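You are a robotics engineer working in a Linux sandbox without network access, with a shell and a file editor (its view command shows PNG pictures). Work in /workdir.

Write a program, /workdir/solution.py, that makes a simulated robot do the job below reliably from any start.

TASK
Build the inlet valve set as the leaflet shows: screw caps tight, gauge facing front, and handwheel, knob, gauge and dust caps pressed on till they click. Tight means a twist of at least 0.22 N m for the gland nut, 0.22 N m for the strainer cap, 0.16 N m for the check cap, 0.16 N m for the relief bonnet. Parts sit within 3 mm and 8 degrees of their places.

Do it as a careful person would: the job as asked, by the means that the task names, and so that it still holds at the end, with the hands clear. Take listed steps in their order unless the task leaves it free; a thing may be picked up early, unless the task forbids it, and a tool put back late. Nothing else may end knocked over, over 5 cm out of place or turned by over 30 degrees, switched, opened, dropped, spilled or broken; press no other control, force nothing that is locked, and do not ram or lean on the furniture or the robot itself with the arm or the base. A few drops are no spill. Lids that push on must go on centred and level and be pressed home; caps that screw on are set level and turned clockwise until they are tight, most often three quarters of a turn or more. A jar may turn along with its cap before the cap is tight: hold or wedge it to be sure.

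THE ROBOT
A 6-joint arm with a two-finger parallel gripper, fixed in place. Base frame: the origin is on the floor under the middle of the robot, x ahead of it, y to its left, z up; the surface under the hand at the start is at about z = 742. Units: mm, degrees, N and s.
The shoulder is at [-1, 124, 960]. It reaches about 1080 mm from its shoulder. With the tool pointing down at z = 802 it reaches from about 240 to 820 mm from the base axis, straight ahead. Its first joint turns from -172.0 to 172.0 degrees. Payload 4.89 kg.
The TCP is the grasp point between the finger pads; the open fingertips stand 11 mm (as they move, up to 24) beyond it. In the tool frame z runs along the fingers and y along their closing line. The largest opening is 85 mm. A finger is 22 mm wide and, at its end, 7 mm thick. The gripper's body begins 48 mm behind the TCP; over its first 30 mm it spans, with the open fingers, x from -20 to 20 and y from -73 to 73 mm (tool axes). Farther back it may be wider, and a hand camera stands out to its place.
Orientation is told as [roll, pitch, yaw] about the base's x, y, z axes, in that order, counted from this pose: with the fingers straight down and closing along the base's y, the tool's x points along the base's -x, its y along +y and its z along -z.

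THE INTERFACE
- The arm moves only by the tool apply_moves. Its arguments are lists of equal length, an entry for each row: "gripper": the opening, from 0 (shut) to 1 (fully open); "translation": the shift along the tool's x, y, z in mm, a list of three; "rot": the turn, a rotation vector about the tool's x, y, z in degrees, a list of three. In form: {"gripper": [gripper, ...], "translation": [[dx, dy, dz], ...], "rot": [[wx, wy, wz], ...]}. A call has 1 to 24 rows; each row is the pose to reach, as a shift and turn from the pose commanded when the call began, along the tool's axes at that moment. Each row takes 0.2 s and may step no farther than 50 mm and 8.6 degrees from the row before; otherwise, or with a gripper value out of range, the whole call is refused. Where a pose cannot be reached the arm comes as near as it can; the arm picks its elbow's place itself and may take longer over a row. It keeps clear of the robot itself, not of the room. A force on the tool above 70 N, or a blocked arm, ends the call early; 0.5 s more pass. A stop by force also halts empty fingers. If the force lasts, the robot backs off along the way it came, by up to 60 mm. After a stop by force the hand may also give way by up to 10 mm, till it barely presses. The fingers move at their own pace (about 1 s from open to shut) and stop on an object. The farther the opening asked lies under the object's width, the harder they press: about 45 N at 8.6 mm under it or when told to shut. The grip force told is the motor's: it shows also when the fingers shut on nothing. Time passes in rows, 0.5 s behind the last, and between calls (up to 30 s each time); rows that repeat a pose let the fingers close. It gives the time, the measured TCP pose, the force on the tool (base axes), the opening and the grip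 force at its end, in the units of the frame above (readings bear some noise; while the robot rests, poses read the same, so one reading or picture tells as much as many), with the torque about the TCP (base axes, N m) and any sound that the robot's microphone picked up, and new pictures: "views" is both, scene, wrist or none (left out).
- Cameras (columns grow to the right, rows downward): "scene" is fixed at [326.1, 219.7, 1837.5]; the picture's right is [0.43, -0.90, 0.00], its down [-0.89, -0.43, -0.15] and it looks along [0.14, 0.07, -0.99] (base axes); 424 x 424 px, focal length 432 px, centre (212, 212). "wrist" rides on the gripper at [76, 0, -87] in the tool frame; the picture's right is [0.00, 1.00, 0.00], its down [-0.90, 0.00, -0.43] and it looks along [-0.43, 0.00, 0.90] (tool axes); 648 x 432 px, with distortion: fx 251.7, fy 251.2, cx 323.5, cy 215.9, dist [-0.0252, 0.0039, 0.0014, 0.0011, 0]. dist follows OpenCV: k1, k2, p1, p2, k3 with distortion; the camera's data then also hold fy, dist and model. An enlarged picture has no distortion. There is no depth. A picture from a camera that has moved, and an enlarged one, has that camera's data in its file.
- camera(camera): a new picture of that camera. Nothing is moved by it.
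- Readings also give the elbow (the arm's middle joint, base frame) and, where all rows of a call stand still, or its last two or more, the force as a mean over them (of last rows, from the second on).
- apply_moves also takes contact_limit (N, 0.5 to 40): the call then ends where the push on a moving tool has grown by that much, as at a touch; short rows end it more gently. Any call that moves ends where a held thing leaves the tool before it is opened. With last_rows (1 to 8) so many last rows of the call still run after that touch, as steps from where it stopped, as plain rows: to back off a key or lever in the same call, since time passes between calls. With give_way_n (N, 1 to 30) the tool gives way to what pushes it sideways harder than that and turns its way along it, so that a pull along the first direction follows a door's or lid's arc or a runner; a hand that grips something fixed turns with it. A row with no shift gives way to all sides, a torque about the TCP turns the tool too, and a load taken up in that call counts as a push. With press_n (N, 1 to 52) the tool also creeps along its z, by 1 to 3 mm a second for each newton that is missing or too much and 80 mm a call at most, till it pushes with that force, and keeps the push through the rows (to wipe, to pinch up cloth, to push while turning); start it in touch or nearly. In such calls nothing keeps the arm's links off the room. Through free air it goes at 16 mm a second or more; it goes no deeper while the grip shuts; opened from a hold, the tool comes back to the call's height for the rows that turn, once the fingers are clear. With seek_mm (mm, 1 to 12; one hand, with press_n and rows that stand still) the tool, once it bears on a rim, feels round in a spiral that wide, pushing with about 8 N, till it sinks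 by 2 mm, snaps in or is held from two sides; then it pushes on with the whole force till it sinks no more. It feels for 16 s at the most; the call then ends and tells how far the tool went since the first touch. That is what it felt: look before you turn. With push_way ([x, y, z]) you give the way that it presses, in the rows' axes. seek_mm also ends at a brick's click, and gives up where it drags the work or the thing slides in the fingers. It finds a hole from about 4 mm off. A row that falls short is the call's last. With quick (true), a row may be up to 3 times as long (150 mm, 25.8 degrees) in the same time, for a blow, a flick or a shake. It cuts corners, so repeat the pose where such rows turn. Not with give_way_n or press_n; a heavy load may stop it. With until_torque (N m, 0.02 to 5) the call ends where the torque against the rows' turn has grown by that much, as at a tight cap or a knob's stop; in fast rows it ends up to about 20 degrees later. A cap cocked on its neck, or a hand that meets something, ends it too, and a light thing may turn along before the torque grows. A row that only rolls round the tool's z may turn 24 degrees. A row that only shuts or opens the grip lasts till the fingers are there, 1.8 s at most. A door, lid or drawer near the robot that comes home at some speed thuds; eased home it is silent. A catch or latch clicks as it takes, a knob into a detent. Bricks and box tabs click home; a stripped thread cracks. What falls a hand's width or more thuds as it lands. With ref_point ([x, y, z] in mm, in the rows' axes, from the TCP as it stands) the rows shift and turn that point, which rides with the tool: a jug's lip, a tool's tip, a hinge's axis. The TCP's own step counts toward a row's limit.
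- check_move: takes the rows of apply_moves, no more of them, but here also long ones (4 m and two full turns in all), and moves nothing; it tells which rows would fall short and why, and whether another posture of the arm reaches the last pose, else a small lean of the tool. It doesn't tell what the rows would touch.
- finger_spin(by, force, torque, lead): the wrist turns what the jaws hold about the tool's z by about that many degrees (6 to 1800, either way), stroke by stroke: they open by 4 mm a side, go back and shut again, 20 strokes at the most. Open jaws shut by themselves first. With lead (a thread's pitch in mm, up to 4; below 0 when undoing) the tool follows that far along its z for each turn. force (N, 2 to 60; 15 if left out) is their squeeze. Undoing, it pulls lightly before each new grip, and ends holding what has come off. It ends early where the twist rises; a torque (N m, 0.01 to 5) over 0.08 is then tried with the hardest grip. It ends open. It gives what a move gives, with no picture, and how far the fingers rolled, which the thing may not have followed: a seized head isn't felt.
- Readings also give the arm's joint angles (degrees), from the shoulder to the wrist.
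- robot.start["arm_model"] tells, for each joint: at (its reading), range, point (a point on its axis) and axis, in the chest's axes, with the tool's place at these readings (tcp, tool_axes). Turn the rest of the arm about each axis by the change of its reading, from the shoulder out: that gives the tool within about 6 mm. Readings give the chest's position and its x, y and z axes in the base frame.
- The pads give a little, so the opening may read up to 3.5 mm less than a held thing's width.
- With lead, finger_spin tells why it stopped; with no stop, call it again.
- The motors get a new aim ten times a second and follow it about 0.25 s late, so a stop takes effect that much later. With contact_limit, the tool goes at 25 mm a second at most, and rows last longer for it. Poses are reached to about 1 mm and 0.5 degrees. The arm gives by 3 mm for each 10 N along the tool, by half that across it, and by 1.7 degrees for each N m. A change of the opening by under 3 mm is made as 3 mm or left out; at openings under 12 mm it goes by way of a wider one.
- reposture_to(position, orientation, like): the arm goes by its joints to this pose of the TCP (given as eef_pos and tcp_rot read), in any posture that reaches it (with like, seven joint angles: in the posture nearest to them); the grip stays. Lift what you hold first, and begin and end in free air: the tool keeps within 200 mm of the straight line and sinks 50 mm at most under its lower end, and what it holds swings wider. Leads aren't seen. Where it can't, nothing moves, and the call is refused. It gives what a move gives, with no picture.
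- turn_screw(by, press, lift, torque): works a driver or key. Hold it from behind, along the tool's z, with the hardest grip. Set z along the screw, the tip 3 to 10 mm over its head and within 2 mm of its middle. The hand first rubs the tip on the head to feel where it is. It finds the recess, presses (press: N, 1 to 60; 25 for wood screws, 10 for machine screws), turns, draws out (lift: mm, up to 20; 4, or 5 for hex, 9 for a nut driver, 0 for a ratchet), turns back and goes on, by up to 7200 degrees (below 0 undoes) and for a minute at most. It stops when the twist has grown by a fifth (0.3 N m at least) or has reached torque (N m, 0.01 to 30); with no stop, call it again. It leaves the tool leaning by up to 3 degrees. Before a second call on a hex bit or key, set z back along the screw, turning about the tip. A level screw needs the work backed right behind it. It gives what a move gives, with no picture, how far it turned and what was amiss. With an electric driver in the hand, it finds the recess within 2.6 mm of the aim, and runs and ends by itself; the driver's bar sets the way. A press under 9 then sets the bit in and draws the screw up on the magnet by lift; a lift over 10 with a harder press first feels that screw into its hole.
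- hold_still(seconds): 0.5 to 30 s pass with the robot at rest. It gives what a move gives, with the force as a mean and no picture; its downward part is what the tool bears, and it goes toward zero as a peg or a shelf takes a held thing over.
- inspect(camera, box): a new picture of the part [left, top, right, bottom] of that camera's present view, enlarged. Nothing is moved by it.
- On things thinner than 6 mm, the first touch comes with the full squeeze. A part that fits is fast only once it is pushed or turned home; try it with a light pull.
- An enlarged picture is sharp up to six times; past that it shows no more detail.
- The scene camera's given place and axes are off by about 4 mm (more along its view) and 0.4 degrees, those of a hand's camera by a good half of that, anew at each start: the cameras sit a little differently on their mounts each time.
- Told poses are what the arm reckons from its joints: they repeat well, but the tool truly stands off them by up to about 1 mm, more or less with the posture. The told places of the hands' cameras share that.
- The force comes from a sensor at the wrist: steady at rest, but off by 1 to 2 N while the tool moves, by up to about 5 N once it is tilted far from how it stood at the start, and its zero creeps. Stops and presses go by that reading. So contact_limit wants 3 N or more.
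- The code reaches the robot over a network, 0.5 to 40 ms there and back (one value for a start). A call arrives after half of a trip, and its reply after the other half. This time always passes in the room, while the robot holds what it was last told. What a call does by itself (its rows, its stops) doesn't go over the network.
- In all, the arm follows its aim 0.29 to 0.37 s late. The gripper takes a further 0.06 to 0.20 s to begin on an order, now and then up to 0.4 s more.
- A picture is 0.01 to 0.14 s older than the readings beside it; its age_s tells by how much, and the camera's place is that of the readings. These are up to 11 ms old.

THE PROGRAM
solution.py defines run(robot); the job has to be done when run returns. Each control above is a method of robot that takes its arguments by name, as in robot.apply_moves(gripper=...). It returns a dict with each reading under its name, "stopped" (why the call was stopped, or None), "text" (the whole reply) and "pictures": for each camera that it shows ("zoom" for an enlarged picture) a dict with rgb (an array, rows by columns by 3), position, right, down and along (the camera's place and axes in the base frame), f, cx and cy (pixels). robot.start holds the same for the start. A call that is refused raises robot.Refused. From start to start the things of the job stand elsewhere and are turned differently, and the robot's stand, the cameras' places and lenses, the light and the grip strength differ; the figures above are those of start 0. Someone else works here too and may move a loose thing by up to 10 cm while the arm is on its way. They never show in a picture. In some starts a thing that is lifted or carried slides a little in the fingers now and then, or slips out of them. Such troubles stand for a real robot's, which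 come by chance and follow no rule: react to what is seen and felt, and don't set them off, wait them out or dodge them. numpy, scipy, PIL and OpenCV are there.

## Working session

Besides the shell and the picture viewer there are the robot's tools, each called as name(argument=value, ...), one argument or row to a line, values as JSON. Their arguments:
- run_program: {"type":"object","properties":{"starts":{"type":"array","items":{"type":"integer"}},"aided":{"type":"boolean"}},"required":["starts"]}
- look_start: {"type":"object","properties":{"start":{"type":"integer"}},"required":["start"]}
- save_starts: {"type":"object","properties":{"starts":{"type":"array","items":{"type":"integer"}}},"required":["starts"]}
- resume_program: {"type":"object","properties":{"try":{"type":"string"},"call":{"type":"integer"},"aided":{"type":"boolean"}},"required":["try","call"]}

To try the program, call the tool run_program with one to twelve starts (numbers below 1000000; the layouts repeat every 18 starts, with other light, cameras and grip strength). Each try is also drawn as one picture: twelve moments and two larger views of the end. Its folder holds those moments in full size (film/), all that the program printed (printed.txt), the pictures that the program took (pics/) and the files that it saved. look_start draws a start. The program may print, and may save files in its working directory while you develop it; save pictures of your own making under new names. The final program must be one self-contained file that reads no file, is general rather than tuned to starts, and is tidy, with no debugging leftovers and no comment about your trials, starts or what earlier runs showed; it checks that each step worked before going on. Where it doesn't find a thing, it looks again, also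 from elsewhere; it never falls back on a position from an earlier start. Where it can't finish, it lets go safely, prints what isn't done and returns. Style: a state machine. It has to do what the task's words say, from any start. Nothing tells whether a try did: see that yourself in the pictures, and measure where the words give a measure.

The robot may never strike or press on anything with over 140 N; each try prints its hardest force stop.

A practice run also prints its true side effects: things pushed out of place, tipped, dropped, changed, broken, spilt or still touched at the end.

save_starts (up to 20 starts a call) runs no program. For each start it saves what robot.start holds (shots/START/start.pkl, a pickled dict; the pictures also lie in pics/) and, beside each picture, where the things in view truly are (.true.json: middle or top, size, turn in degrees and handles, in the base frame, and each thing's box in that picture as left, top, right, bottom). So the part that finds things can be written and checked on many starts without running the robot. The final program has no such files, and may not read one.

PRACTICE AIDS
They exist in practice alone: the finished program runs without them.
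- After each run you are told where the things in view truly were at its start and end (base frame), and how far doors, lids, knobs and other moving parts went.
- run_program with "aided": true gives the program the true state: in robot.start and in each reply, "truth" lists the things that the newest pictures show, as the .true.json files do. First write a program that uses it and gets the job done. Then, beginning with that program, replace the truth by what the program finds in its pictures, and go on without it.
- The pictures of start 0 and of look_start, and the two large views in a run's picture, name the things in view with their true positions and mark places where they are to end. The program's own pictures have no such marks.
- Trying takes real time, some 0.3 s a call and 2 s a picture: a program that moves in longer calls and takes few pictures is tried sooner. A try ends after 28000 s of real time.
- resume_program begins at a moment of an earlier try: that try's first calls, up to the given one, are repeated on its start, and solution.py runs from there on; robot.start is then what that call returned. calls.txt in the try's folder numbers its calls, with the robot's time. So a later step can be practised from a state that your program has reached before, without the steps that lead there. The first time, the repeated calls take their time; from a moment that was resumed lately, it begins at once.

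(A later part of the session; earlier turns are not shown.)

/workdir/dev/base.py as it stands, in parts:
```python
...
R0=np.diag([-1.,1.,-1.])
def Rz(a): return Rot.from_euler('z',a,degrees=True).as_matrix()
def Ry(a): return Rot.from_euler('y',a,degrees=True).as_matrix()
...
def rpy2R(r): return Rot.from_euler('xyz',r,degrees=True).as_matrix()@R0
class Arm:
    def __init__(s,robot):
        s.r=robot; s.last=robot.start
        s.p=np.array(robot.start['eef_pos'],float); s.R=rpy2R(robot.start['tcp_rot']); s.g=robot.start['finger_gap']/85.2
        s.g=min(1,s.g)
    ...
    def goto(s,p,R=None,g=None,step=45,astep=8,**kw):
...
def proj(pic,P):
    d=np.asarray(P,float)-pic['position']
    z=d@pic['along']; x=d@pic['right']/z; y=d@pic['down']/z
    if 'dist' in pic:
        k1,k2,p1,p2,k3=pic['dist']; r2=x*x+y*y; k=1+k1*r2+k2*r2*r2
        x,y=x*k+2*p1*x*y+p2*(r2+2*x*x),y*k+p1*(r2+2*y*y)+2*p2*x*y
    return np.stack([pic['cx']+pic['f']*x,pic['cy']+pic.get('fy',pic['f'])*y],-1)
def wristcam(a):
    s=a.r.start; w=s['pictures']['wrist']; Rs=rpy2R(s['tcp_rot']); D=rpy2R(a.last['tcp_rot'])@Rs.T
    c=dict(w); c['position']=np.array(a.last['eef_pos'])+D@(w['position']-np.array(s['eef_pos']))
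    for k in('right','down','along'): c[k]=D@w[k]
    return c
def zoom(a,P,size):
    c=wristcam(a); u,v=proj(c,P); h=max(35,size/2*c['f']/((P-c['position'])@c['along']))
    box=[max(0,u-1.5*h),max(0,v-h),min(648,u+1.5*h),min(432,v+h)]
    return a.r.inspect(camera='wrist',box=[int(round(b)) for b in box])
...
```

View /tmp/a.png

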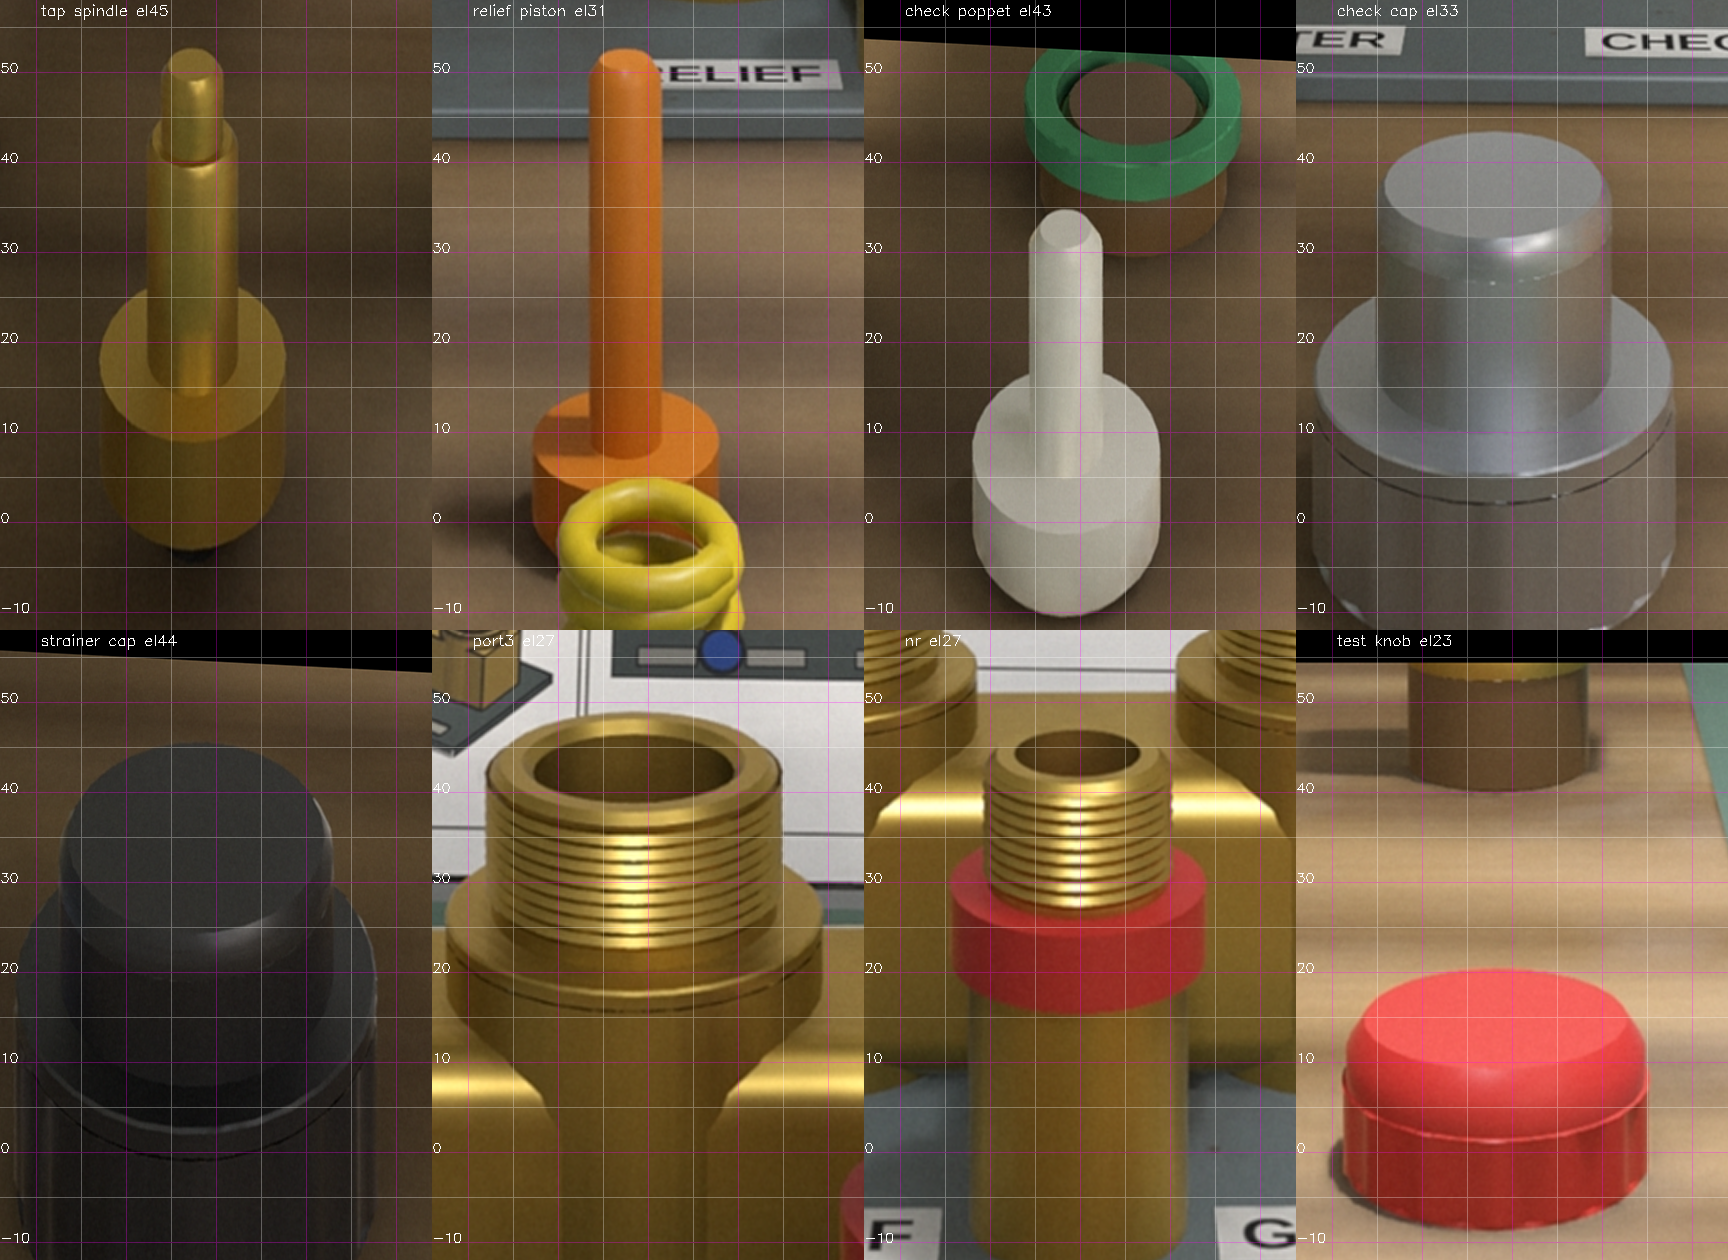

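View /tmp/b.png

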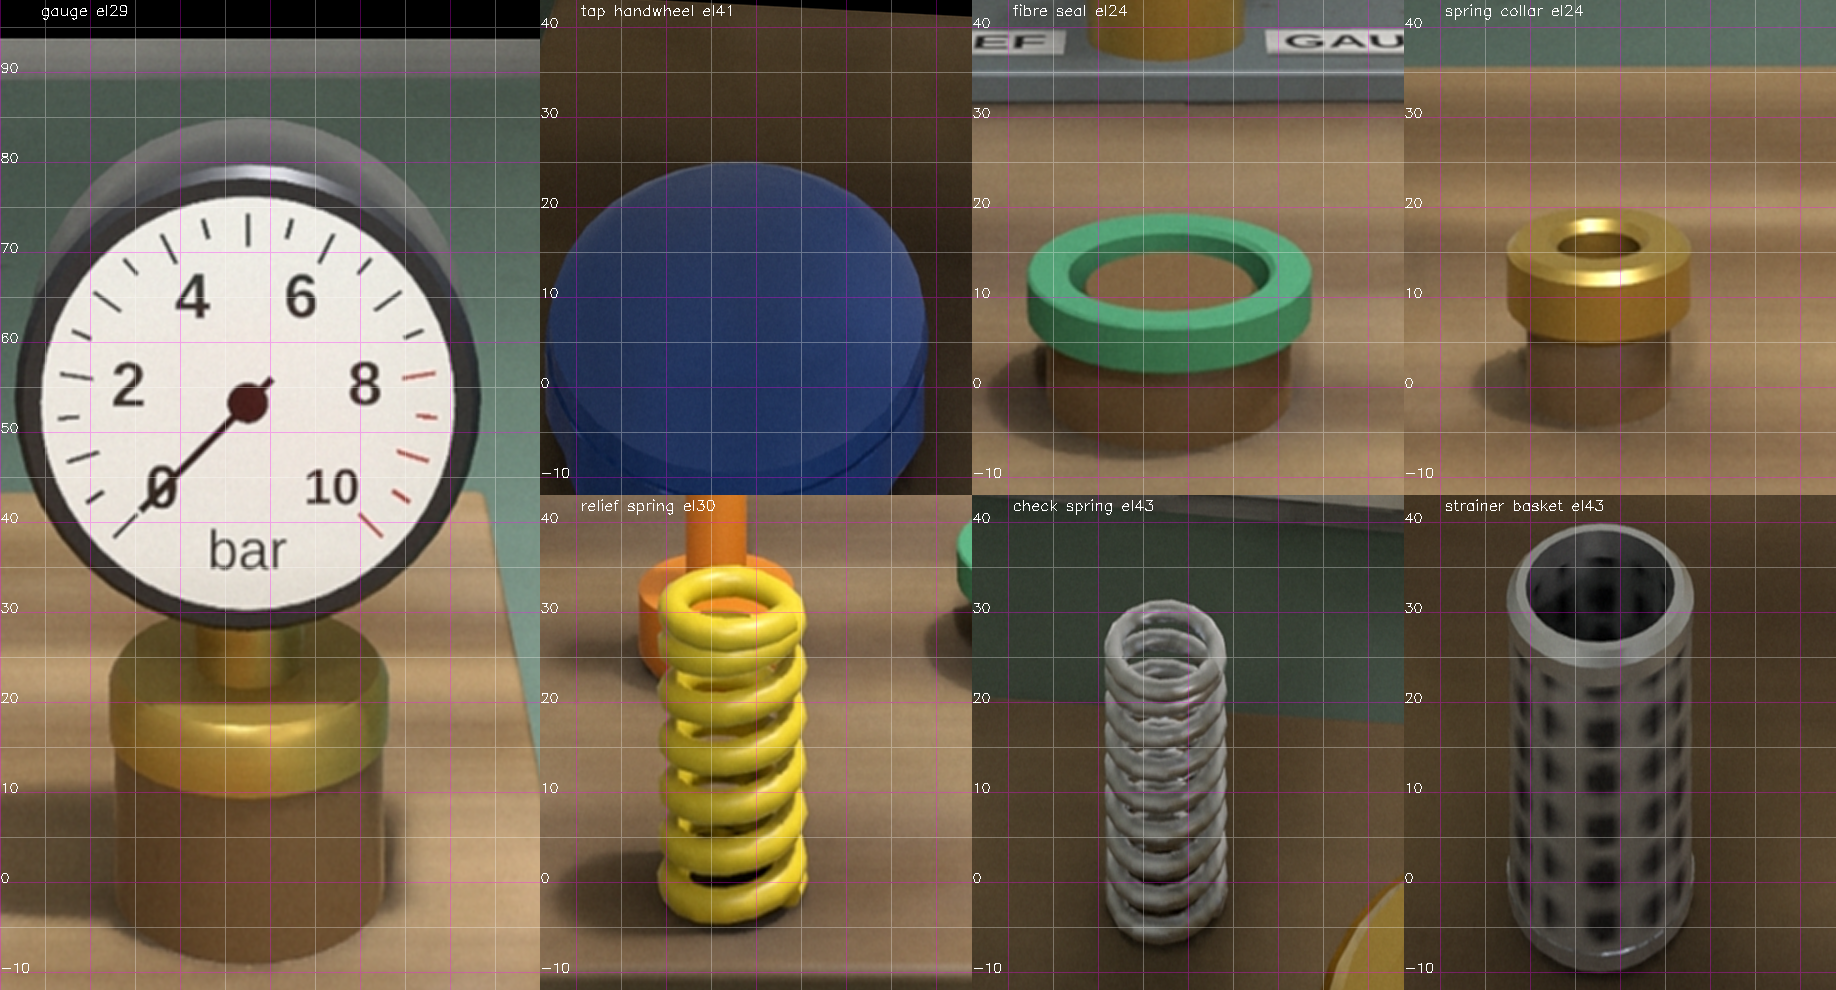

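```bash
cd /workdir; cat dev/base.py > solution.py; cat >> solution.py <<'E'
def zoomset(a,P):
    c=wristcam(a); uv=proj(c,np.array(P)); lo=uv.min(0); hi=uv.max(0)
    box=[max(0,lo[0]),max(0,lo[1]),min(648,hi[0]),min(432,hi[1])]
    return a.r.inspect(camera='wrist',box=[int(round(b)) for b in box])
def run(robot):
    a=Arm(robot)
    T=robot.start['truth']
    s=[np.array(t['centre']) for t in T if t['name']=='fibre seal']
    o=(s[0]+s[1])/2; o[2]-=11.5; d=s[1]-s[0]; yaw=np.degrees(np.arctan2(d[1],d[0])); B=Rz(yaw)
    W=lambda x,y,z:o+B@np.array([x,y,z])
    out=[]
    def rec(n,r):
        out.append((n,r['pictures'].get('zoom') or r['pictures']['wrist'],r.get('truth'),{k:v for k,v in a.last.items() if k not in('pictures','truth')}))
    def go(p,R,g=None):
        a.goto(p,R,g); a.last=robot.hold_still(seconds=0.5)
        e=np.array(a.last['eef_pos'])-a.p
        if np.linalg.norm(e)>2: print('short',np.round(e,1)); a.p=np.array(a.last['eef_pos']); a.R=rpy2R(a.last['tcp_rot'])
    for sx in (-280,0,280):
        p=W(sx,-30,330); v=p[:2]-[60,0]; r=np.linalg.norm(v); p[:2]=[60,0]+v*min(1,690/r)
        go(p,Rz(yaw+90)@Ry(-8)@R0)
        rec('wide',robot.camera(camera='wrist'))
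        xs={-280:(-520,-260,0),0:(-450,-150,150,450),280:(0,260,520)}[sx]
        for x0,x1 in zip(xs,xs[1:]):
            for y0,y1 in((-200,45),(20,290)):
                rec('survey',zoomset(a,[W(x,y,0) for x in(x0,x1) for y in(y0,y1)]))
    for px,dy,tilt,h in((0,0,0,150),(-100,0,0,70),(0,-85,0,70),(0,0,0,60),(0,85,0,70),(100,0,0,70),(0,0,-25,100)):
        R=Rz(yaw+90+dy)@Ry(-tilt)@R0
        c=W(px,160,66)
        go(c-R[:,2]*h-R[:,0]*20,R)
        w=160 if h==150 else 55 if px else 40
        rec('cal',zoomset(a,[c+B@np.array([x,y,0]) for x in(-w,w) for y in(-65 if px else -40,25)]))
    go(W(0,-120,150),Rz(yaw+90)@R0)
    for g in(1,0.25,0):
        go(a.p,a.R,g); a.last=robot.hold_still(seconds=1)
        rec('fingers',zoomset(a,[a.p+a.R@np.array([x,y,z]) for x in(-15,15) for y in(-g*43-15,g*43+15) for z in(-15,30)]))
    for t in T:
        if t['tilt']>5:
            P=np.array(t['centre'])
            for dy in(-45,45):
                R=Rz(yaw+90+dy)@R0
                go(P+[0,0,110]-R[:,0]*10,R,1); a.last=robot.hold_still(seconds=.5)
                rec(t['name'],zoom(a,P,max(t['size'])*1.4))
    pickle.dump((o,yaw,T,out),open('data.pkl','wb'))
E
```

```text
(no output)
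```

run_program(
  starts=[0,13,15],
  aided=true,
)

```text
start 0: the program ran to its end; ended at 94 s after 90 calls; force stops 0; side effects: none; picture: runs/006_start0/film.png
truly, at the start (base frame, mm): seat bush middle [219.0, 510.0, 750.0], turned 3.0 degrees; tap spindle middle [367.0, 259.0, 751.0], turned 106.0 degrees; strainer basket middle [570.0, 296.0, 771.0], turned -130.0 degrees; fibre seal middle [449.0, 363.0, 766.0], turned -56.0 degrees; fibre seal middle [561.0, 197.0, 766.0], turned -56.0 degrees; check poppet middle [415.0, 508.0, 771.0], turned -102.0 degrees; check spring middle [637.0, 530.0, 768.0], turned -78.0 degrees; relief piston middle [615.0, -91.0, 750.0], turned 83.0 degrees; relief spring middle [529.0, 145.0, 771.0], turned -175.0 degrees; spring collar middle [744.0, 194.0, 767.0], turned -56.0 degrees; gland nut middle [379.0, 392.0, 768.0], turned -17.0 degrees; tap handwheel middle [436.0, 650.0, 761.0], turned -56.0 degrees; strainer cap middle [476.0, 592.0, 773.0], turned -56.0 degrees; check cap middle [518.0, 257.0, 773.0], turned -55.0 degrees; relief bonnet middle [571.0, -65.0, 760.0], turned 126.0 degrees; test knob middle [698.0, -6.0, 762.0], turned -56.0 degrees
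truly, at the end (base frame, mm): seat bush middle [219.0, 510.0, 750.0], turned 3.0 degrees; tap spindle middle [367.0, 259.0, 751.0], turned 106.0 degrees; strainer basket middle [570.0, 296.0, 771.0], turned -130.0 degrees; fibre seal middle [449.0, 363.0, 766.0], turned -56.0 degrees; fibre seal middle [561.0, 197.0, 766.0], turned -56.0 degrees; check poppet middle [415.0, 508.0, 771.0], turned -102.0 degrees; check spring middle [637.0, 530.0, 768.0], turned -78.0 degrees; relief piston middle [615.0, -91.0, 750.0], turned 83.0 degrees; relief spring middle [529.0, 145.0, 771.0], turned -175.0 degrees; spring collar middle [744.0, 194.0, 767.0], turned -56.0 degrees; gland nut middle [379.0, 392.0, 768.0], turned -17.0 degrees; tap handwheel middle [436.0, 650.0, 761.0], turned -56.0 degrees; strainer cap middle [476.0, 592.0, 773.0], turned -56.0 degrees; check cap middle [518.0, 257.0, 773.0], turned -55.0 degrees; relief bonnet middle [571.0, -65.0, 760.0], turned 126.0 degrees; test knob middle [698.0, -6.0, 762.0], turned -56.0 degrees

start 13: the program ran to its end; ended at 106 s after 98 calls; force stops 0; side effects: none; picture: runs/006_start13/film.png
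truly, at the start (base frame, mm): seat bush middle [342.0, 337.0, 759.0], turned 75.0 degrees; tap spindle middle [224.0, 501.0, 747.0], turned 20.0 degrees; strainer basket middle [631.0, 390.0, 768.0], turned 87.0 degrees; fibre seal middle [448.0, 245.0, 762.0], turned -59.0 degrees; fibre seal middle [550.0, 73.0, 762.0], turned -59.0 degrees; check poppet middle [341.0, 238.0, 756.0], turned 53.0 degrees; check spring middle [549.0, 219.0, 765.0], turned 31.0 degrees; relief piston middle [470.0, -17.0, 746.0], turned -66.0 degrees; relief spring middle [552.0, -105.0, 746.0], turned 122.0 degrees; spring collar middle [733.0, 60.0, 764.0], turned -59.0 degrees; gland nut middle [268.0, 374.0, 759.0], turned 84.0 degrees; tap handwheel middle [451.0, 532.0, 758.0], turned -59.0 degrees; strainer cap middle [487.0, 472.0, 769.0], turned -59.0 degrees; check cap middle [485.0, 168.0, 770.0], turned 86.0 degrees; relief bonnet middle [711.0, -9.0, 768.0], turned -145.0 degrees; test knob middle [676.0, -137.0, 759.0], turned -59.0 degrees
truly, at the end (base frame, mm): seat bush middle [342.0, 337.0, 759.0], turned 75.0 degrees; tap spindle middle [224.0, 501.0, 747.0], turned 20.0 degrees; strainer basket middle [631.0, 390.0, 768.0], turned 87.0 degrees; fibre seal middle [448.0, 245.0, 762.0], turned -59.0 degrees; fibre seal middle [550.0, 73.0, 762.0], turned -59.0 degrees; check poppet middle [341.0, 238.0, 756.0], turned 53.0 degrees; check spring middle [549.0, 219.0, 765.0], turned 31.0 degrees; relief piston middle [470.0, -17.0, 746.0], turned -66.0 degrees; relief spring middle [552.0, -105.0, 746.0], turned 122.0 degrees; spring collar middle [733.0, 60.0, 764.0], turned -59.0 degrees; gland nut middle [268.0, 374.0, 759.0], turned 84.0 degrees; tap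 handwheel middle [451.0, 532.0, 758.0], turned -59.0 degrees; strainer cap middle [487.0, 472.0, 769.0], turned -59.0 degrees; check cap middle [485.0, 168.0, 770.0], turned 86.0 degrees; relief bonnet middle [711.0, -9.0, 768.0], turned -145.0 degrees; test knob middle [676.0, -137.0, 759.0], turned -59.0 degrees

start 15: the program ran to its end; ended at 85 s after 82 calls; force stops 0; side effects: none; picture: runs/006_start15/film.png
truly, at the start (base frame, mm): seat bush middle [248.0, 557.0, 766.0], turned -169.0 degrees; tap spindle middle [179.0, 540.0, 784.0], turned 176.0 degrees; strainer basket middle [375.0, 509.0, 775.0], turned 21.0 degrees; fibre seal middle [365.0, 440.0, 770.0], turned -44.0 degrees; fibre seal middle [508.0, 300.0, 770.0], turned -44.0 degrees; check poppet middle [204.0, 730.0, 756.0], turned -137.0 degrees; check spring middle [394.0, 621.0, 772.0], turned -44.0 degrees; relief piston middle [416.0, 253.0, 772.0], turned -175.0 degrees; relief spring middle [650.0, 309.0, 775.0], turned -130.0 degrees; spring collar middle [688.0, 334.0, 771.0], turned -44.0 degrees; gland nut middle [336.0, 347.0, 767.0], turned -2.0 degrees; tap handwheel middle [294.0, 719.0, 765.0], turned -44.0 degrees; strainer cap middle [358.0, 655.0, 777.0], turned -162.0 degrees; check cap middle [396.0, 392.0, 778.0], turned 113.0 degrees; relief bonnet middle [529.0, 231.0, 776.0], turned 170.0 degrees; test knob middle [683.0, 129.0, 766.0], turned -44.0 degrees
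truly, at the end (base frame, mm): seat bush middle [248.0, 557.0, 766.0], turned -169.0 degrees; tap spindle middle [179.0, 540.0, 784.0], turned 176.0 degrees; strainer basket middle [375.0, 509.0, 775.0], turned 21.0 degrees; fibre seal middle [365.0, 440.0, 770.0], turned -44.0 degrees; fibre seal middle [508.0, 300.0, 770.0], turned -44.0 degrees; check poppet middle [204.0, 730.0, 756.0], turned -137.0 degrees; check spring middle [394.0, 621.0, 772.0], turned -44.0 degrees; relief piston middle [416.0, 253.0, 772.0], turned -175.0 degrees; relief spring middle [650.0, 309.0, 775.0], turned -130.0 degrees; spring collar middle [688.0, 334.0, 771.0], turned -44.0 degrees; gland nut middle [336.0, 347.0, 767.0], turned -2.0 degrees; tap handwheel middle [294.0, 719.0, 765.0], turned -44.0 degrees; strainer cap middle [358.0, 655.0, 777.0], turned -162.0 degrees; check cap middle [396.0, 392.0, 778.0], turned 113.0 degrees; relief bonnet middle [529.0, 231.0, 776.0], turned 170.0 degrees; test knob middle [683.0, 129.0, 766.0], turned -44.0 degrees
```

```bash
cd /workdir; ls runs
```

```text
002_start2
003_start0
004_start0
005_start1
006_start0
006_start13
006_start15
```

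```bash
cd /workdir; cat runs/006*/printed.txt; cat > dev/mosaic.py <<'E'
import cv2,numpy as np
def mosaic(ims,path,cols=4,w=486,labels=None,gamma=0.8,flip=True):
    out=[]
    for i,im in enumerate(ims):
        im=im[::-1,::-1] if flip else im
        h=int(w*ims[0].shape[0]/ims[0].shape[1])
        im=cv2.resize(np.ascontiguousarray(im[...,::-1]),(w,h),interpolation=cv2.INTER_AREA)
        im=(255*(im/255.)**gamma).astype('uint8')
        if labels: cv2.putText(im,str(labels[i]),(3,15),0,0.5,(255,255,255),1)
        out.append(im)
    while len(out)%cols: out.append(out[0]*0)
    cv2.imwrite(path,np.vstack([np.hstack(out[i:i+cols]) for i in range(0,len(out),cols)]))
E
python3 - <<'E'
import pickle
from dev.mosaic import *
o,yaw,T,out=pickle.load(open('runs/006_start0/data.pkl','rb'))
mosaic([x[1]['rgb'] for x in out[:27]],'/tmp/a.png',6,324,[f"{i} {x[0]} {x[1]['f']}" for i,x in enumerate(out)])
L=out[27:]+pickle.load(open('runs/006_start13/data.pkl','rb'))[3][31:]+pickle.load(open('runs/006_start15/data.pkl','rb'))[3][27:29]
mosaic([x[1]['rgb'] for x in L],'/tmp/b.png',4,450,[x[0] for x in L])
E
```

```text
(no output)
```

View /tmp/a.png

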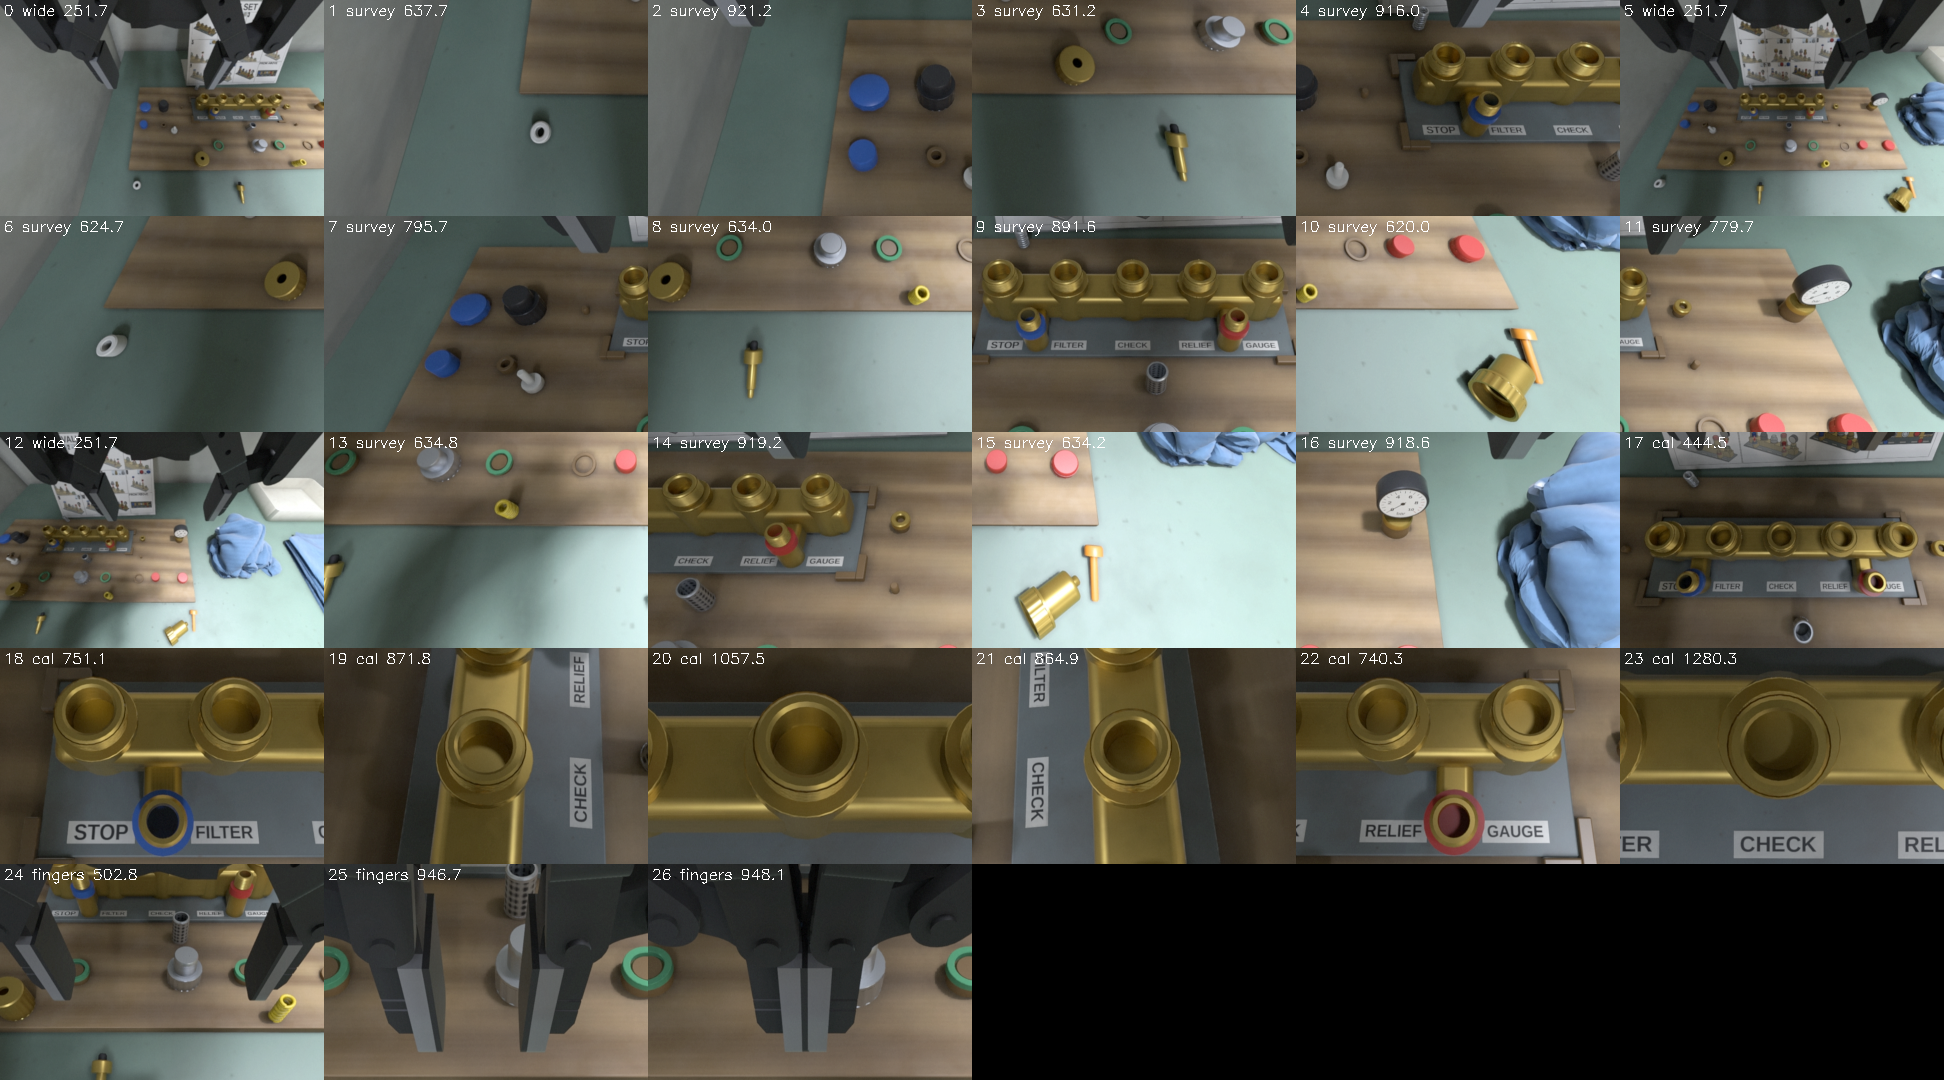

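View /tmp/b.png

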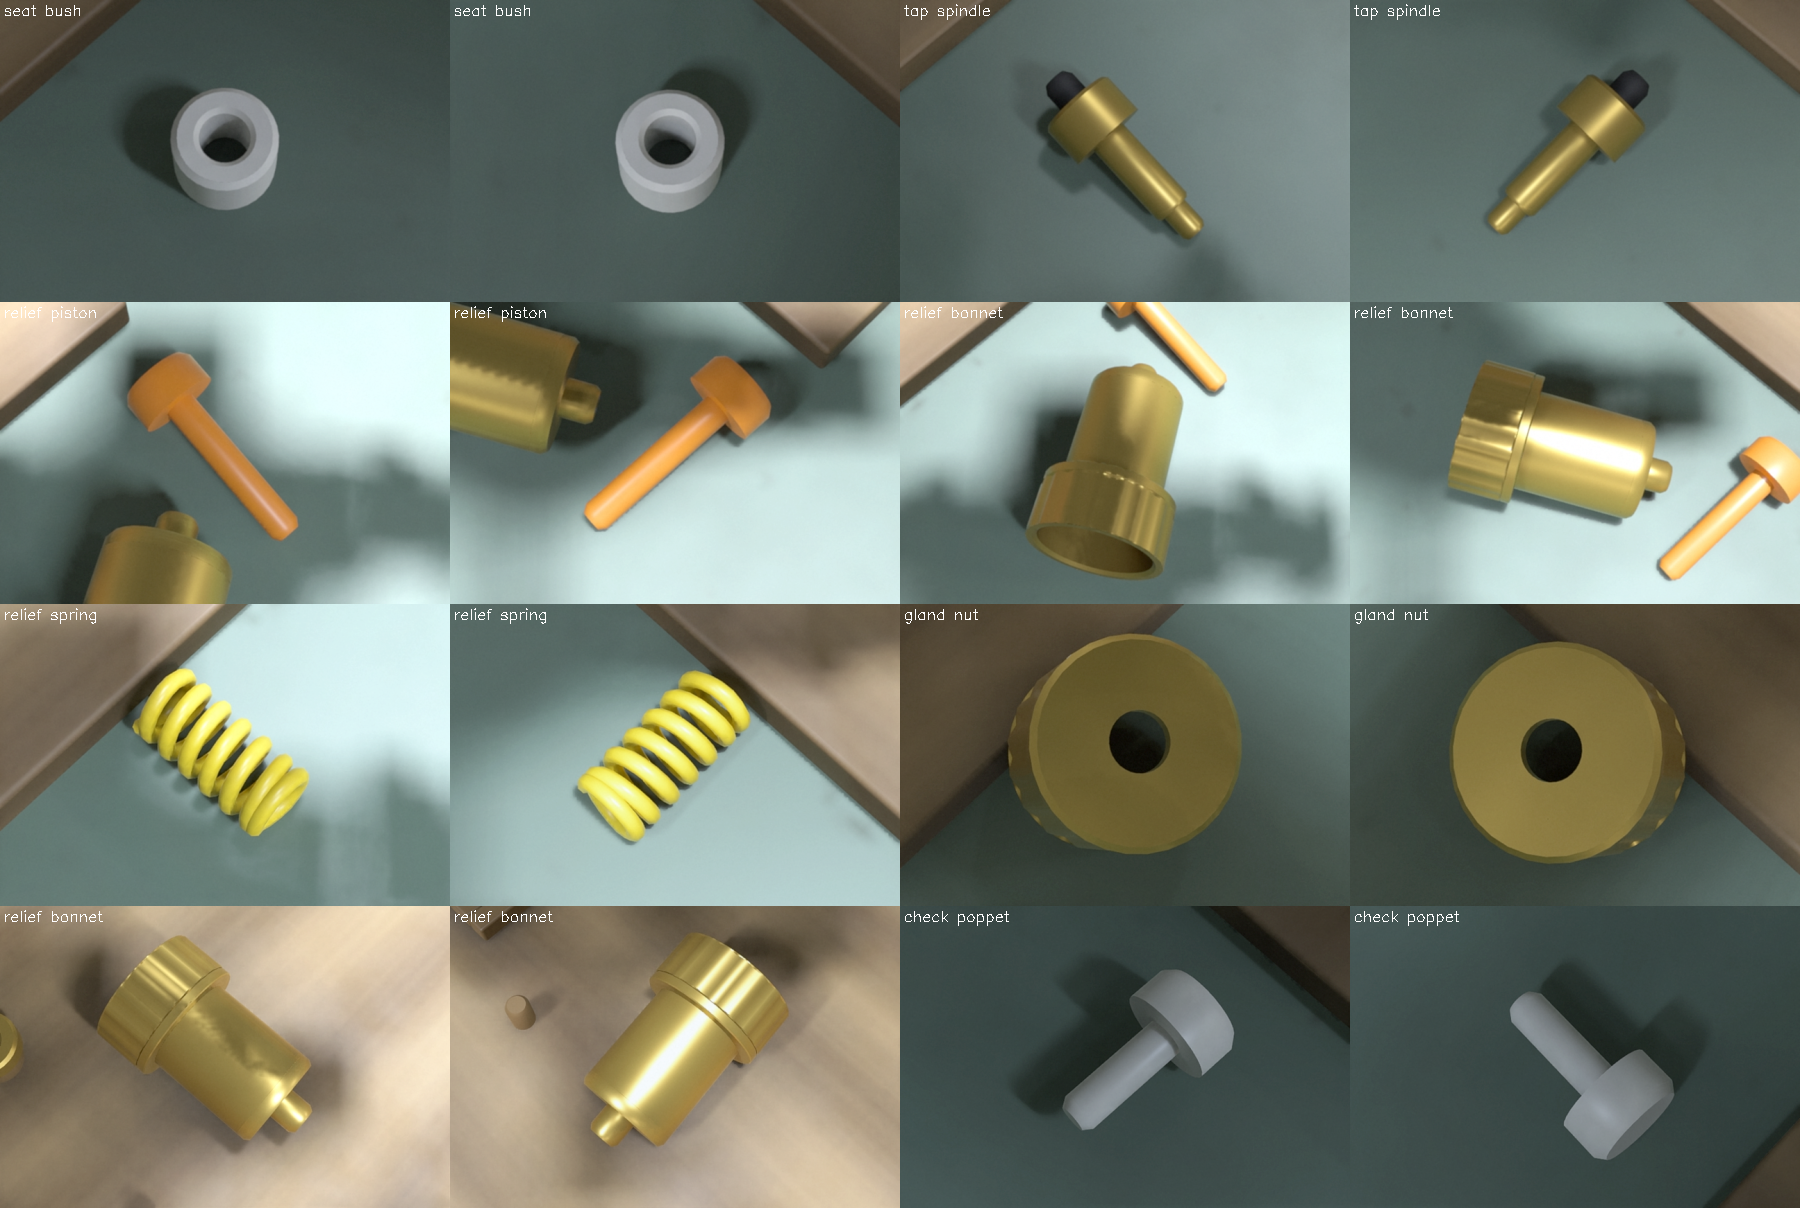

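```bash
mkdir -p /workdir/src; cd /workdir; cat > src/a_geom.py <<'E'
"""Builds the inlet valve set as its leaflet shows.

The job is a state machine (class Job, at the end of this file). It finds the board, calibrates
the wrist camera on the valve body and surveys the loose parts. Then it goes through the leaflet's
steps: locate a part, stand it up if need be, pick it, measure it in the fingers, fit it, verify it.
Lengths are in mm, angles in degrees, forces in N and torques in N m.
"""
import itertools
from dataclasses import dataclass, field

import cv2
import numpy as np
from scipy import ndimage
from scipy.spatial.transform import Rotation

# ---------------------------------------------------------------------------------- geometry

X, Y, Z = np.eye(3)
DOWN = np.diag([-1.0, 1.0, -1.0])


def unit(vector):
    vector = np.asarray(vector, float)
    return vector / np.maximum(np.linalg.norm(vector, axis=-1, keepdims=True), 1e-9)


def length(vector):
    return np.linalg.norm(vector, axis=-1)


def turn(rotvec):
    """The matrix of a rotation vector."""
    return cv2.Rodrigues(np.radians(np.asarray(rotvec, float)))[0]


def rotvec(matrix):
    return Rotation.from_matrix(matrix).as_rotvec(degrees=True)


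def angle_between(a, b):
    return np.degrees(np.arctan2(length(np.cross(a, b)), np.dot(a, b)))


def swing(a, b):
    """The least rotation that takes direction a to direction b."""
    return turn(unit(np.cross(a, b) + 1e-9 * X) * angle_between(a, b))


def heading(vector):
    return np.degrees(np.arctan2(vector[1], vector[0]))


def wrap(angle):
    return (angle + 180.0) % 360.0 - 180.0


class Pose:
    """A rigid transform: place p and axes R."""

    def __init__(self, p=(0, 0, 0), R=None):
        self.p = np.array(p, float)
        self.R = np.eye(3) if R is None else np.array(R, float)

    def __matmul__(self, other):
        return Pose(self(other.p), self.R @ other.R)

    def __call__(self, points):
        return np.asarray(points, float) @ self.R.T + self.p

    @property
    def axis(self):
        return self.R[:, 2]

    def inverse(self):
        return Pose(-self.p @ self.R, self.R.T)

    def local(self, points):
        return (np.asarray(points, float) - self.p) @ self.R

    def shifted(self, offset):
        return Pose(self.p + offset, self.R)

    def turned(self, rotation, pivot):
        return Pose(pivot + rotation @ (self.p - pivot), rotation @ self.R)

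    def nudged(self, change):
        """This pose shifted by change[:3] and turned by change[3:], in its own axes."""
        return self @ Pose(change[:3], turn(change[3:]))


def corners(low, high):
    return np.array(list(itertools.product(*zip(low, high))), float)


E
cat > src/b_shape.py <<'E'
# ------------------------------------------------------------------------------------ shapes


class Solid:
    """A body of revolution, given by its closed profile of (radius, height) corners."""

    CELL = 0.1

    def __init__(self, profile, pose=None):
        self.profile = np.array(profile, float)
        self.pose = pose or Pose()
        self.low = self.profile[:, 1].min() - 1
        self.radius, self.top = self.profile.max(0)
        cells = np.round((self.profile - [0, self.low]) / self.CELL).astype(np.int32)
        section = cv2.fillPoly(np.zeros(cells.max(0)[::-1] + 10, np.uint8), [cells], 1)
        self.section = cv2.erode(section, np.ones((5, 5), np.uint8)) > 0

    def contains(self, points):
        """Which of the points (in the solid's own axes) lie in the material."""
        rows = np.clip((points[..., 2] - self.low) / self.CELL + 0.5, 0, self.section.shape[0] - 1)
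        columns = np.minimum(np.hypot(points[..., 0], points[..., 1]) / self.CELL + 0.5, self.section.shape[1] - 1)
        return self.section[rows.astype(int), columns.astype(int)]

    def hides(self, points, eye):
        """Which of the points this solid hides from the eye."""
        points, eye = self.pose.local(points), self.pose.local(eye)
        rays = unit(eye - points)
        middle = (self.low + self.top) / 2 * Z
        bound = np.hypot(self.radius, self.top - middle[2])
        nearest = ((middle - points) * rays).sum(1)
        near = (length(points + nearest[:, None] * rays - middle) < bound) & (nearest > -bound)
        steps = np.maximum(nearest[near, None] - bound, 0) + np.arange(0.6, 2 * bound, 1.2)
        hidden = np.zeros(len(points), bool)
        hidden[near] = self.contains(points[near, None] + steps[..., None] * rays[near, None]).any(1)
        return hidden

    def edges(self, eye, spacing):
        """Points and tangents on the rims, and on the outline as seen from the eye."""
        eye = self.pose.local(eye)
        points, tangents = [], []
        for (r, z), (next_r, next_z) in zip(self.profile, np.roll(self.profile, -1, 0)):
            if r > 0:
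                around = np.linspace(0, 2 * np.pi, int(2 * np.pi * r / spacing) + 4, endpoint=False)
                cos, sin = np.cos(around), np.sin(around)
                points.append(np.column_stack([r * cos, r * sin, np.full_like(cos, z)]))
                tangents.append(np.column_stack([-sin, cos, 0 * cos]))
            if next_z - z < 2.4 or r == 0:
                continue
            grazing = (r + (eye[2] - z) * (next_r - r) / (next_z - z)) / max(np.hypot(*eye[:2]), 1e-6)
            for side in (-1, 1) if abs(grazing) < 0.9 else ():
                around = np.arctan2(eye[1], eye[0]) + side * np.arccos(grazing)
                outward = np.array([np.cos(around), np.sin(around), 0])
                start, end = r * outward + z * Z, next_r * outward + next_z * Z
                count = int(length(np.cross(end - start, unit(eye))) / spacing * 1.5) + 1
                points.append(start + (np.arange(count)[:, None] + 0.5) / count * (end - start))
                tangents.append(np.tile(unit(end - start), (count, 1)))
        return self.pose(np.vstack(points)), np.vstack(tangents) @ self.pose.R.T

    def hulls(self):
        """Convex sets of points that together fill the solid's outline."""
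        around = np.linspace(0, 2 * np.pi, 20, endpoint=False)
        ring = np.column_stack([np.cos(around), np.sin(around), 0 * around])
        return [self.pose(np.vstack([r * ring + z * Z, next_r * ring + next_z * Z]))
                for (r, z), (next_r, next_z) in zip(self.profile, self.profile[1:]) if next_z > z and r > 0]


class Shape:
    """A thing made of solids."""

    def __init__(self, *solids):
        self.solids = solids
        self.hulls = [hull for solid in solids for hull in solid.hulls()]
        self.skin = np.vstack(self.hulls)
        self.height = self.skin[:, 2].max()
        self.radius = length(self.skin[:, :2]).max()
        self.middle = self.height / 2 * Z

    def hides(self, points, eye):
        return np.any([solid.hides(points, eye) for solid in self.solids], 0)

    def edges(self, eye, spacing):
        """Points and tangents on the edges that show from the eye."""
        points, tangents = map(np.vstack, zip(*(solid.edges(eye, spacing) for solid in self.solids)))
        seen = ~self.hides(points, eye)
        return points[seen], tangents[seen]


def lathe(*profile):
    return Shape(Solid(profile))


E
cat > src/d_view.py <<'E'
# ----------------------------------------------------------------------- pictures and fitting


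def fingertip(gap):
    """How far the fingertips stand beyond the TCP at an opening: they swing on links."""
    return np.sqrt(57.5 ** 2 - (gap / 2 - 5.5) ** 2) - 33.3


def finger_boxes(gap):
    """The fingers and their links as boxes (low and high corner) in the tool's axes."""
    half, tip = gap / 2, fingertip(gap)
    boxes = [((-11, half, tip - 38), (11, half + 7.5, tip)),
             ((-11, half + 2, tip - 38), (11, half + 12, tip - 18)),
             ((-14, half + 1, tip - 50), (14, half + 21, tip - 32)),
             ((-20, 0.6 * half, -80), (20, max(half + 31, 62), tip - 50))]
    mirror = np.array([1, -1, 1])
    return [np.sort(np.array(box) * side, 0) for box in boxes for side in (1, mirror)]


def tool_pose(reply):
    return Pose(reply["eef_pos"], Rotation.from_euler("xyz", reply["tcp_rot"], degrees=True).as_matrix() @ DOWN)


class View:
    """A picture with its camera's pose and lens, and the hand as it stood in it."""

    def __init__(self, picture, mount=np.zeros(6), tool=None, gap=85.0):
        axes = np.column_stack([picture["right"], picture["down"], picture["along"]])
        self.told = Pose(picture["position"], Rotation.from_matrix(axes).as_matrix())
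        self.pose = self.told.nudged(mount)
        self.focal = np.array([picture["f"], picture.get("fy", picture["f"])])
        self.centre = np.array([picture["cx"], picture["cy"]]) - PIXEL_SHIFT
        self.radial = picture["dist"][:2] if "dist" in picture else None
        self.rgb, self.tool, self.gap = picture["rgb"], tool, gap
        self.size = np.array(self.rgb.shape[1::-1])
        self.blurred = {}

    def tones(self, blur):
        """Log brightness, redness and yellowness; the last two hardly change in shadows."""
        if blur not in self.blurred:
            red, green, blue = cv2.split(np.log(cv2.GaussianBlur(self.rgb.astype(np.float32), (0, 0), blur) + 6))
            self.blurred[blur] = cv2.merge([(red + green + blue) / 3, red - green, (red + green) / 2 - blue])
        return self.blurred[blur]

    def project(self, points, pose=None):
        local = (pose or self.pose).local(points)
        flat = local[..., :2] / np.maximum(local[..., 2:], 1.0)
        if self.radial is not None:
            square = np.minimum((flat ** 2).sum(-1, keepdims=True), 4.0)
            flat = flat * (1 + self.radial[0] * square + self.radial[1] * square ** 2)
        return flat * self.focal + self.centre

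    def scale(self, point):
        """Pixels for each mm at a point."""
        return self.focal[0] / max(self.pose.local(point)[2], 1.0)

    def sees(self, points, margin=3):
        """Which of the points are in the picture and not behind a finger."""
        pixels = self.project(points)
        seen = ((pixels > margin) & (pixels < self.size - 1 - margin)).all(-1)
        if self.tool is not None:
            eye = self.tool.local(self.pose.p)
            rays = self.tool.local(points[seen]) - eye + 1e-9
            free = np.ones(len(rays), bool)
            for low, high in finger_boxes(self.gap):
                ends = (low - 0.7 - eye) / rays, (high + 0.7 - eye) / rays
                enter, leave = np.minimum(*ends).max(1), np.maximum(*ends).min(1)
                free &= (enter > leave) | (enter > 1) | (leave < 0)
            seen[seen] = free
        return seen


def sample(image, pixels):
    pixels = np.float32(pixels)
    return cv2.remap(image, pixels[..., 0], pixels[..., 1], cv2.INTER_LINEAR, borderMode=cv2.BORDER_REPLICATE)


class Trace:
    """The edges of a posed shape in one view, with the picture's edges found across each of their points."""

    def __init__(self, view, shape, pose, reach, covers=()):
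        self.view = view
        self.scale = view.scale(pose(shape.middle))
        points, tangents = shape.edges(pose.local(view.pose.p), max(0.9, 3.5 / self.scale))
        seen = view.sees(pose(points))
        for cover, place in covers:
            seen &= ~cover.hides(place.local(pose(points)), place.local(view.pose.p))
        self.points = points[seen]
        if not seen.any():
            return
        self.pixels = view.project(pose(self.points))
        along = unit(view.project(pose(self.points + 0.1 * tangents[seen])) - self.pixels)
        self.normals = along[:, ::-1] * [1, -1]
        half = int(reach * self.scale) + 3
        across = np.arange(-half - 1, half + 2)
        line = self.pixels[:, None] + across[:, None] * self.normals[:, None]
        blur = 1.3 if self.scale > 5 else 0.8
        tones = sum(sample(view.tones(blur), line + k * blur * along[:, None]) for k in (-1.5, 0, 1.5)) / 3
        slope = length((tones[:, 2:] - tones[:, :-2]) * np.float32([1, 1.6, 1.3])) * blur
        before, peak, after = slope[:, :-2], slope[:, 1:-1], slope[:, 2:]
        self.strength = ((peak > before) & (peak >= after)) * peak ** 2 / (peak ** 2 + 0.08 ** 2)
        self.offsets = across[2:-2] + np.clip((after - before) / (2 * (2 * peak - before - after) + 1e-9), -1, 1)

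    def match(self, moved, width):
        """For points moved across by some pixels: the offset of the edge near each, and how firm it is."""
        width = np.hypot(width * self.scale, 0.6)
        weights = self.strength * np.exp(-0.5 * ((self.offsets - moved[:, None]) / width) ** 2)
        total = weights.sum(1) + 1e-9
        return (weights * self.offsets).sum(1) / total, np.minimum(total, 1.0)


def align(shape, views, place, slack, widths, covers=(), camera=None):
    """Finds the change, each entry within about its slack, that lays the shape's edges on those in the views.

    place(change) gives the shape's pose and camera(change, view) that of a camera. The edges are
    sought within each of the widths in turn. Returns the change and the share of edges found.
    """
    slack = np.asarray(slack, float)
    free = np.diag(slack)[slack > 0]
    amount = np.zeros(len(free))
    share = 0.0
    for width in widths:
        change = amount @ free
        for view in views if camera else ():
            view.pose = camera(change, view)
        traces = [Trace(view, shape, place(change), 3 * width, covers) for view in views]
        traces = [trace for trace in traces if len(trace.points) > 5]
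        if not traces:
            return change, 0.0
        trials = [(trial, place(trial)) for trial in change + 1e-3 * free]
        slopes = []
        for trace in traces:
            pixels = [trace.view.project(pose(trace.points), camera and camera(trial, trace.view))
                      for trial, pose in trials]
            slopes.append(1e3 * ((np.array(pixels) - trace.pixels) * trace.normals).sum(2).T)
        step = np.zeros(len(free))
        for narrowing in np.linspace(1.0, 0.6, 8):
            normal, target, found = np.eye(len(free)), -amount, []
            for trace, slope in zip(traces, slopes):
                offsets, firmness = trace.match(slope @ step, width * narrowing)
                weights = firmness / (9 * ((width * trace.scale) ** 2 + 0.4))
                normal = normal + slope.T @ (slope * weights[:, None])
                target = target + slope.T @ (weights * offsets)
                found.append(firmness)
            step = np.linalg.solve(normal, target)
        amount = amount + step
        share = np.concatenate(found).mean()
    return amount @ free, share


def fit(shape, views, pose, slack, widths=(1.5, 0.8, 0.4, 0.2), axes=np.eye(3), covers=()):
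    """Refines a pose; slack limits its shifts along and turns about the axes. Also gives the share of edges found."""
    pivot = pose(shape.middle)

    def place(change):
        return pose.turned(turn(axes @ change[3:]), pivot).shifted(axes @ change[:3])

    change, share = align(shape, views, place, slack, widths, covers)
    return place(change), share


E
cat > dev/lib.py <<'E'
import glob,pickle,sys,time,json
sys.path.insert(0,'/workdir')
from dev.mosaic import mosaic
PIXEL_SHIFT=0.5
exec(compile(''.join(open(f).read() for f in sorted(glob.glob('/workdir/src/*.py'))),'all.py','exec'))
np.set_printoptions(precision=2,suppress=True,linewidth=200)
def draw(view,items,im=None,up=1):
    if im is None: im=cv2.resize(view.rgb,None,fx=up,fy=up,interpolation=cv2.INTER_CUBIC)
    for shape,pose in items:
        pts,_=shape.edges(pose.local(view.pose.p),max(.3,5/up/view.scale(pose.p))); pts=pose(pts); pts=pts[view.sees(pts)]
        for u,v in (view.project(pts)+.5)*up-.5: cv2.circle(im,(int(u*16),int(v*16)),10,(255,0,255),-1,cv2.LINE_AA,4)
    return im
def load(run):
    o,yaw,T,out=pickle.load(open(f'/workdir/runs/{run}/data.pkl','rb'))
    return Pose(o,turn(yaw*Z)),T,[(n,View(p,tool=tool_pose(r),gap=r['finger_gap'])) for n,p,t,r in out]
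E
cat > /tmp/c.py <<'E'
from dev.lib import *
PORT=[(20.8,46),(20.8,48),(20,49),(15.5,49),(16.3,53),(16.3,63.5),(14.8,65),(12.3,65),(11.2,64),(11.2,49)]
NIP=[(14,34),(14,42),(10.2,42),(10.2,54.5),(8.8,56),(7,56),(7,42)]
for run in ['006_start0']:
    B,T,V=load(run)
    body=Shape(*[Solid(PORT,Pose([x,160,0])) for x in(-130,-65,0,65,130)],*[Solid(NIP,Pose([x,110,0])) for x in(-100,100)])
    views=[v for n,v in V if n=='cal']
    t=time.time()
    ch,sh=align(body,views,lambda c:B.nudged(c[:6]),[5,5,5,0,0,1,3,3,3,.3,.3,.3],(3,2,1.5,.8,.4,.2),camera=lambda c,v:v.told.nudged(c[6:]))
    print(ch,sh,time.time()-t)
    mosaic([draw(v,[(body,B.nudged(ch[:6]))]) for v in views[1:]],'/tmp/a.png',3,648)
E
PYTHONPATH=. python3 /tmp/c.py
```

```text
Traceback (most recent call last):
  File "/tmp/c.py", line 1, in <module>
    from dev.lib import *
  File "/workdir/dev/lib.py", line 3, in <module>
    from dev.mosaic import mosaic
  File "/workdir/dev/mosaic.py", line 1, in <module>
    import cv2,numpy as np
ModuleNotFoundError: No module named 'cv2'
```

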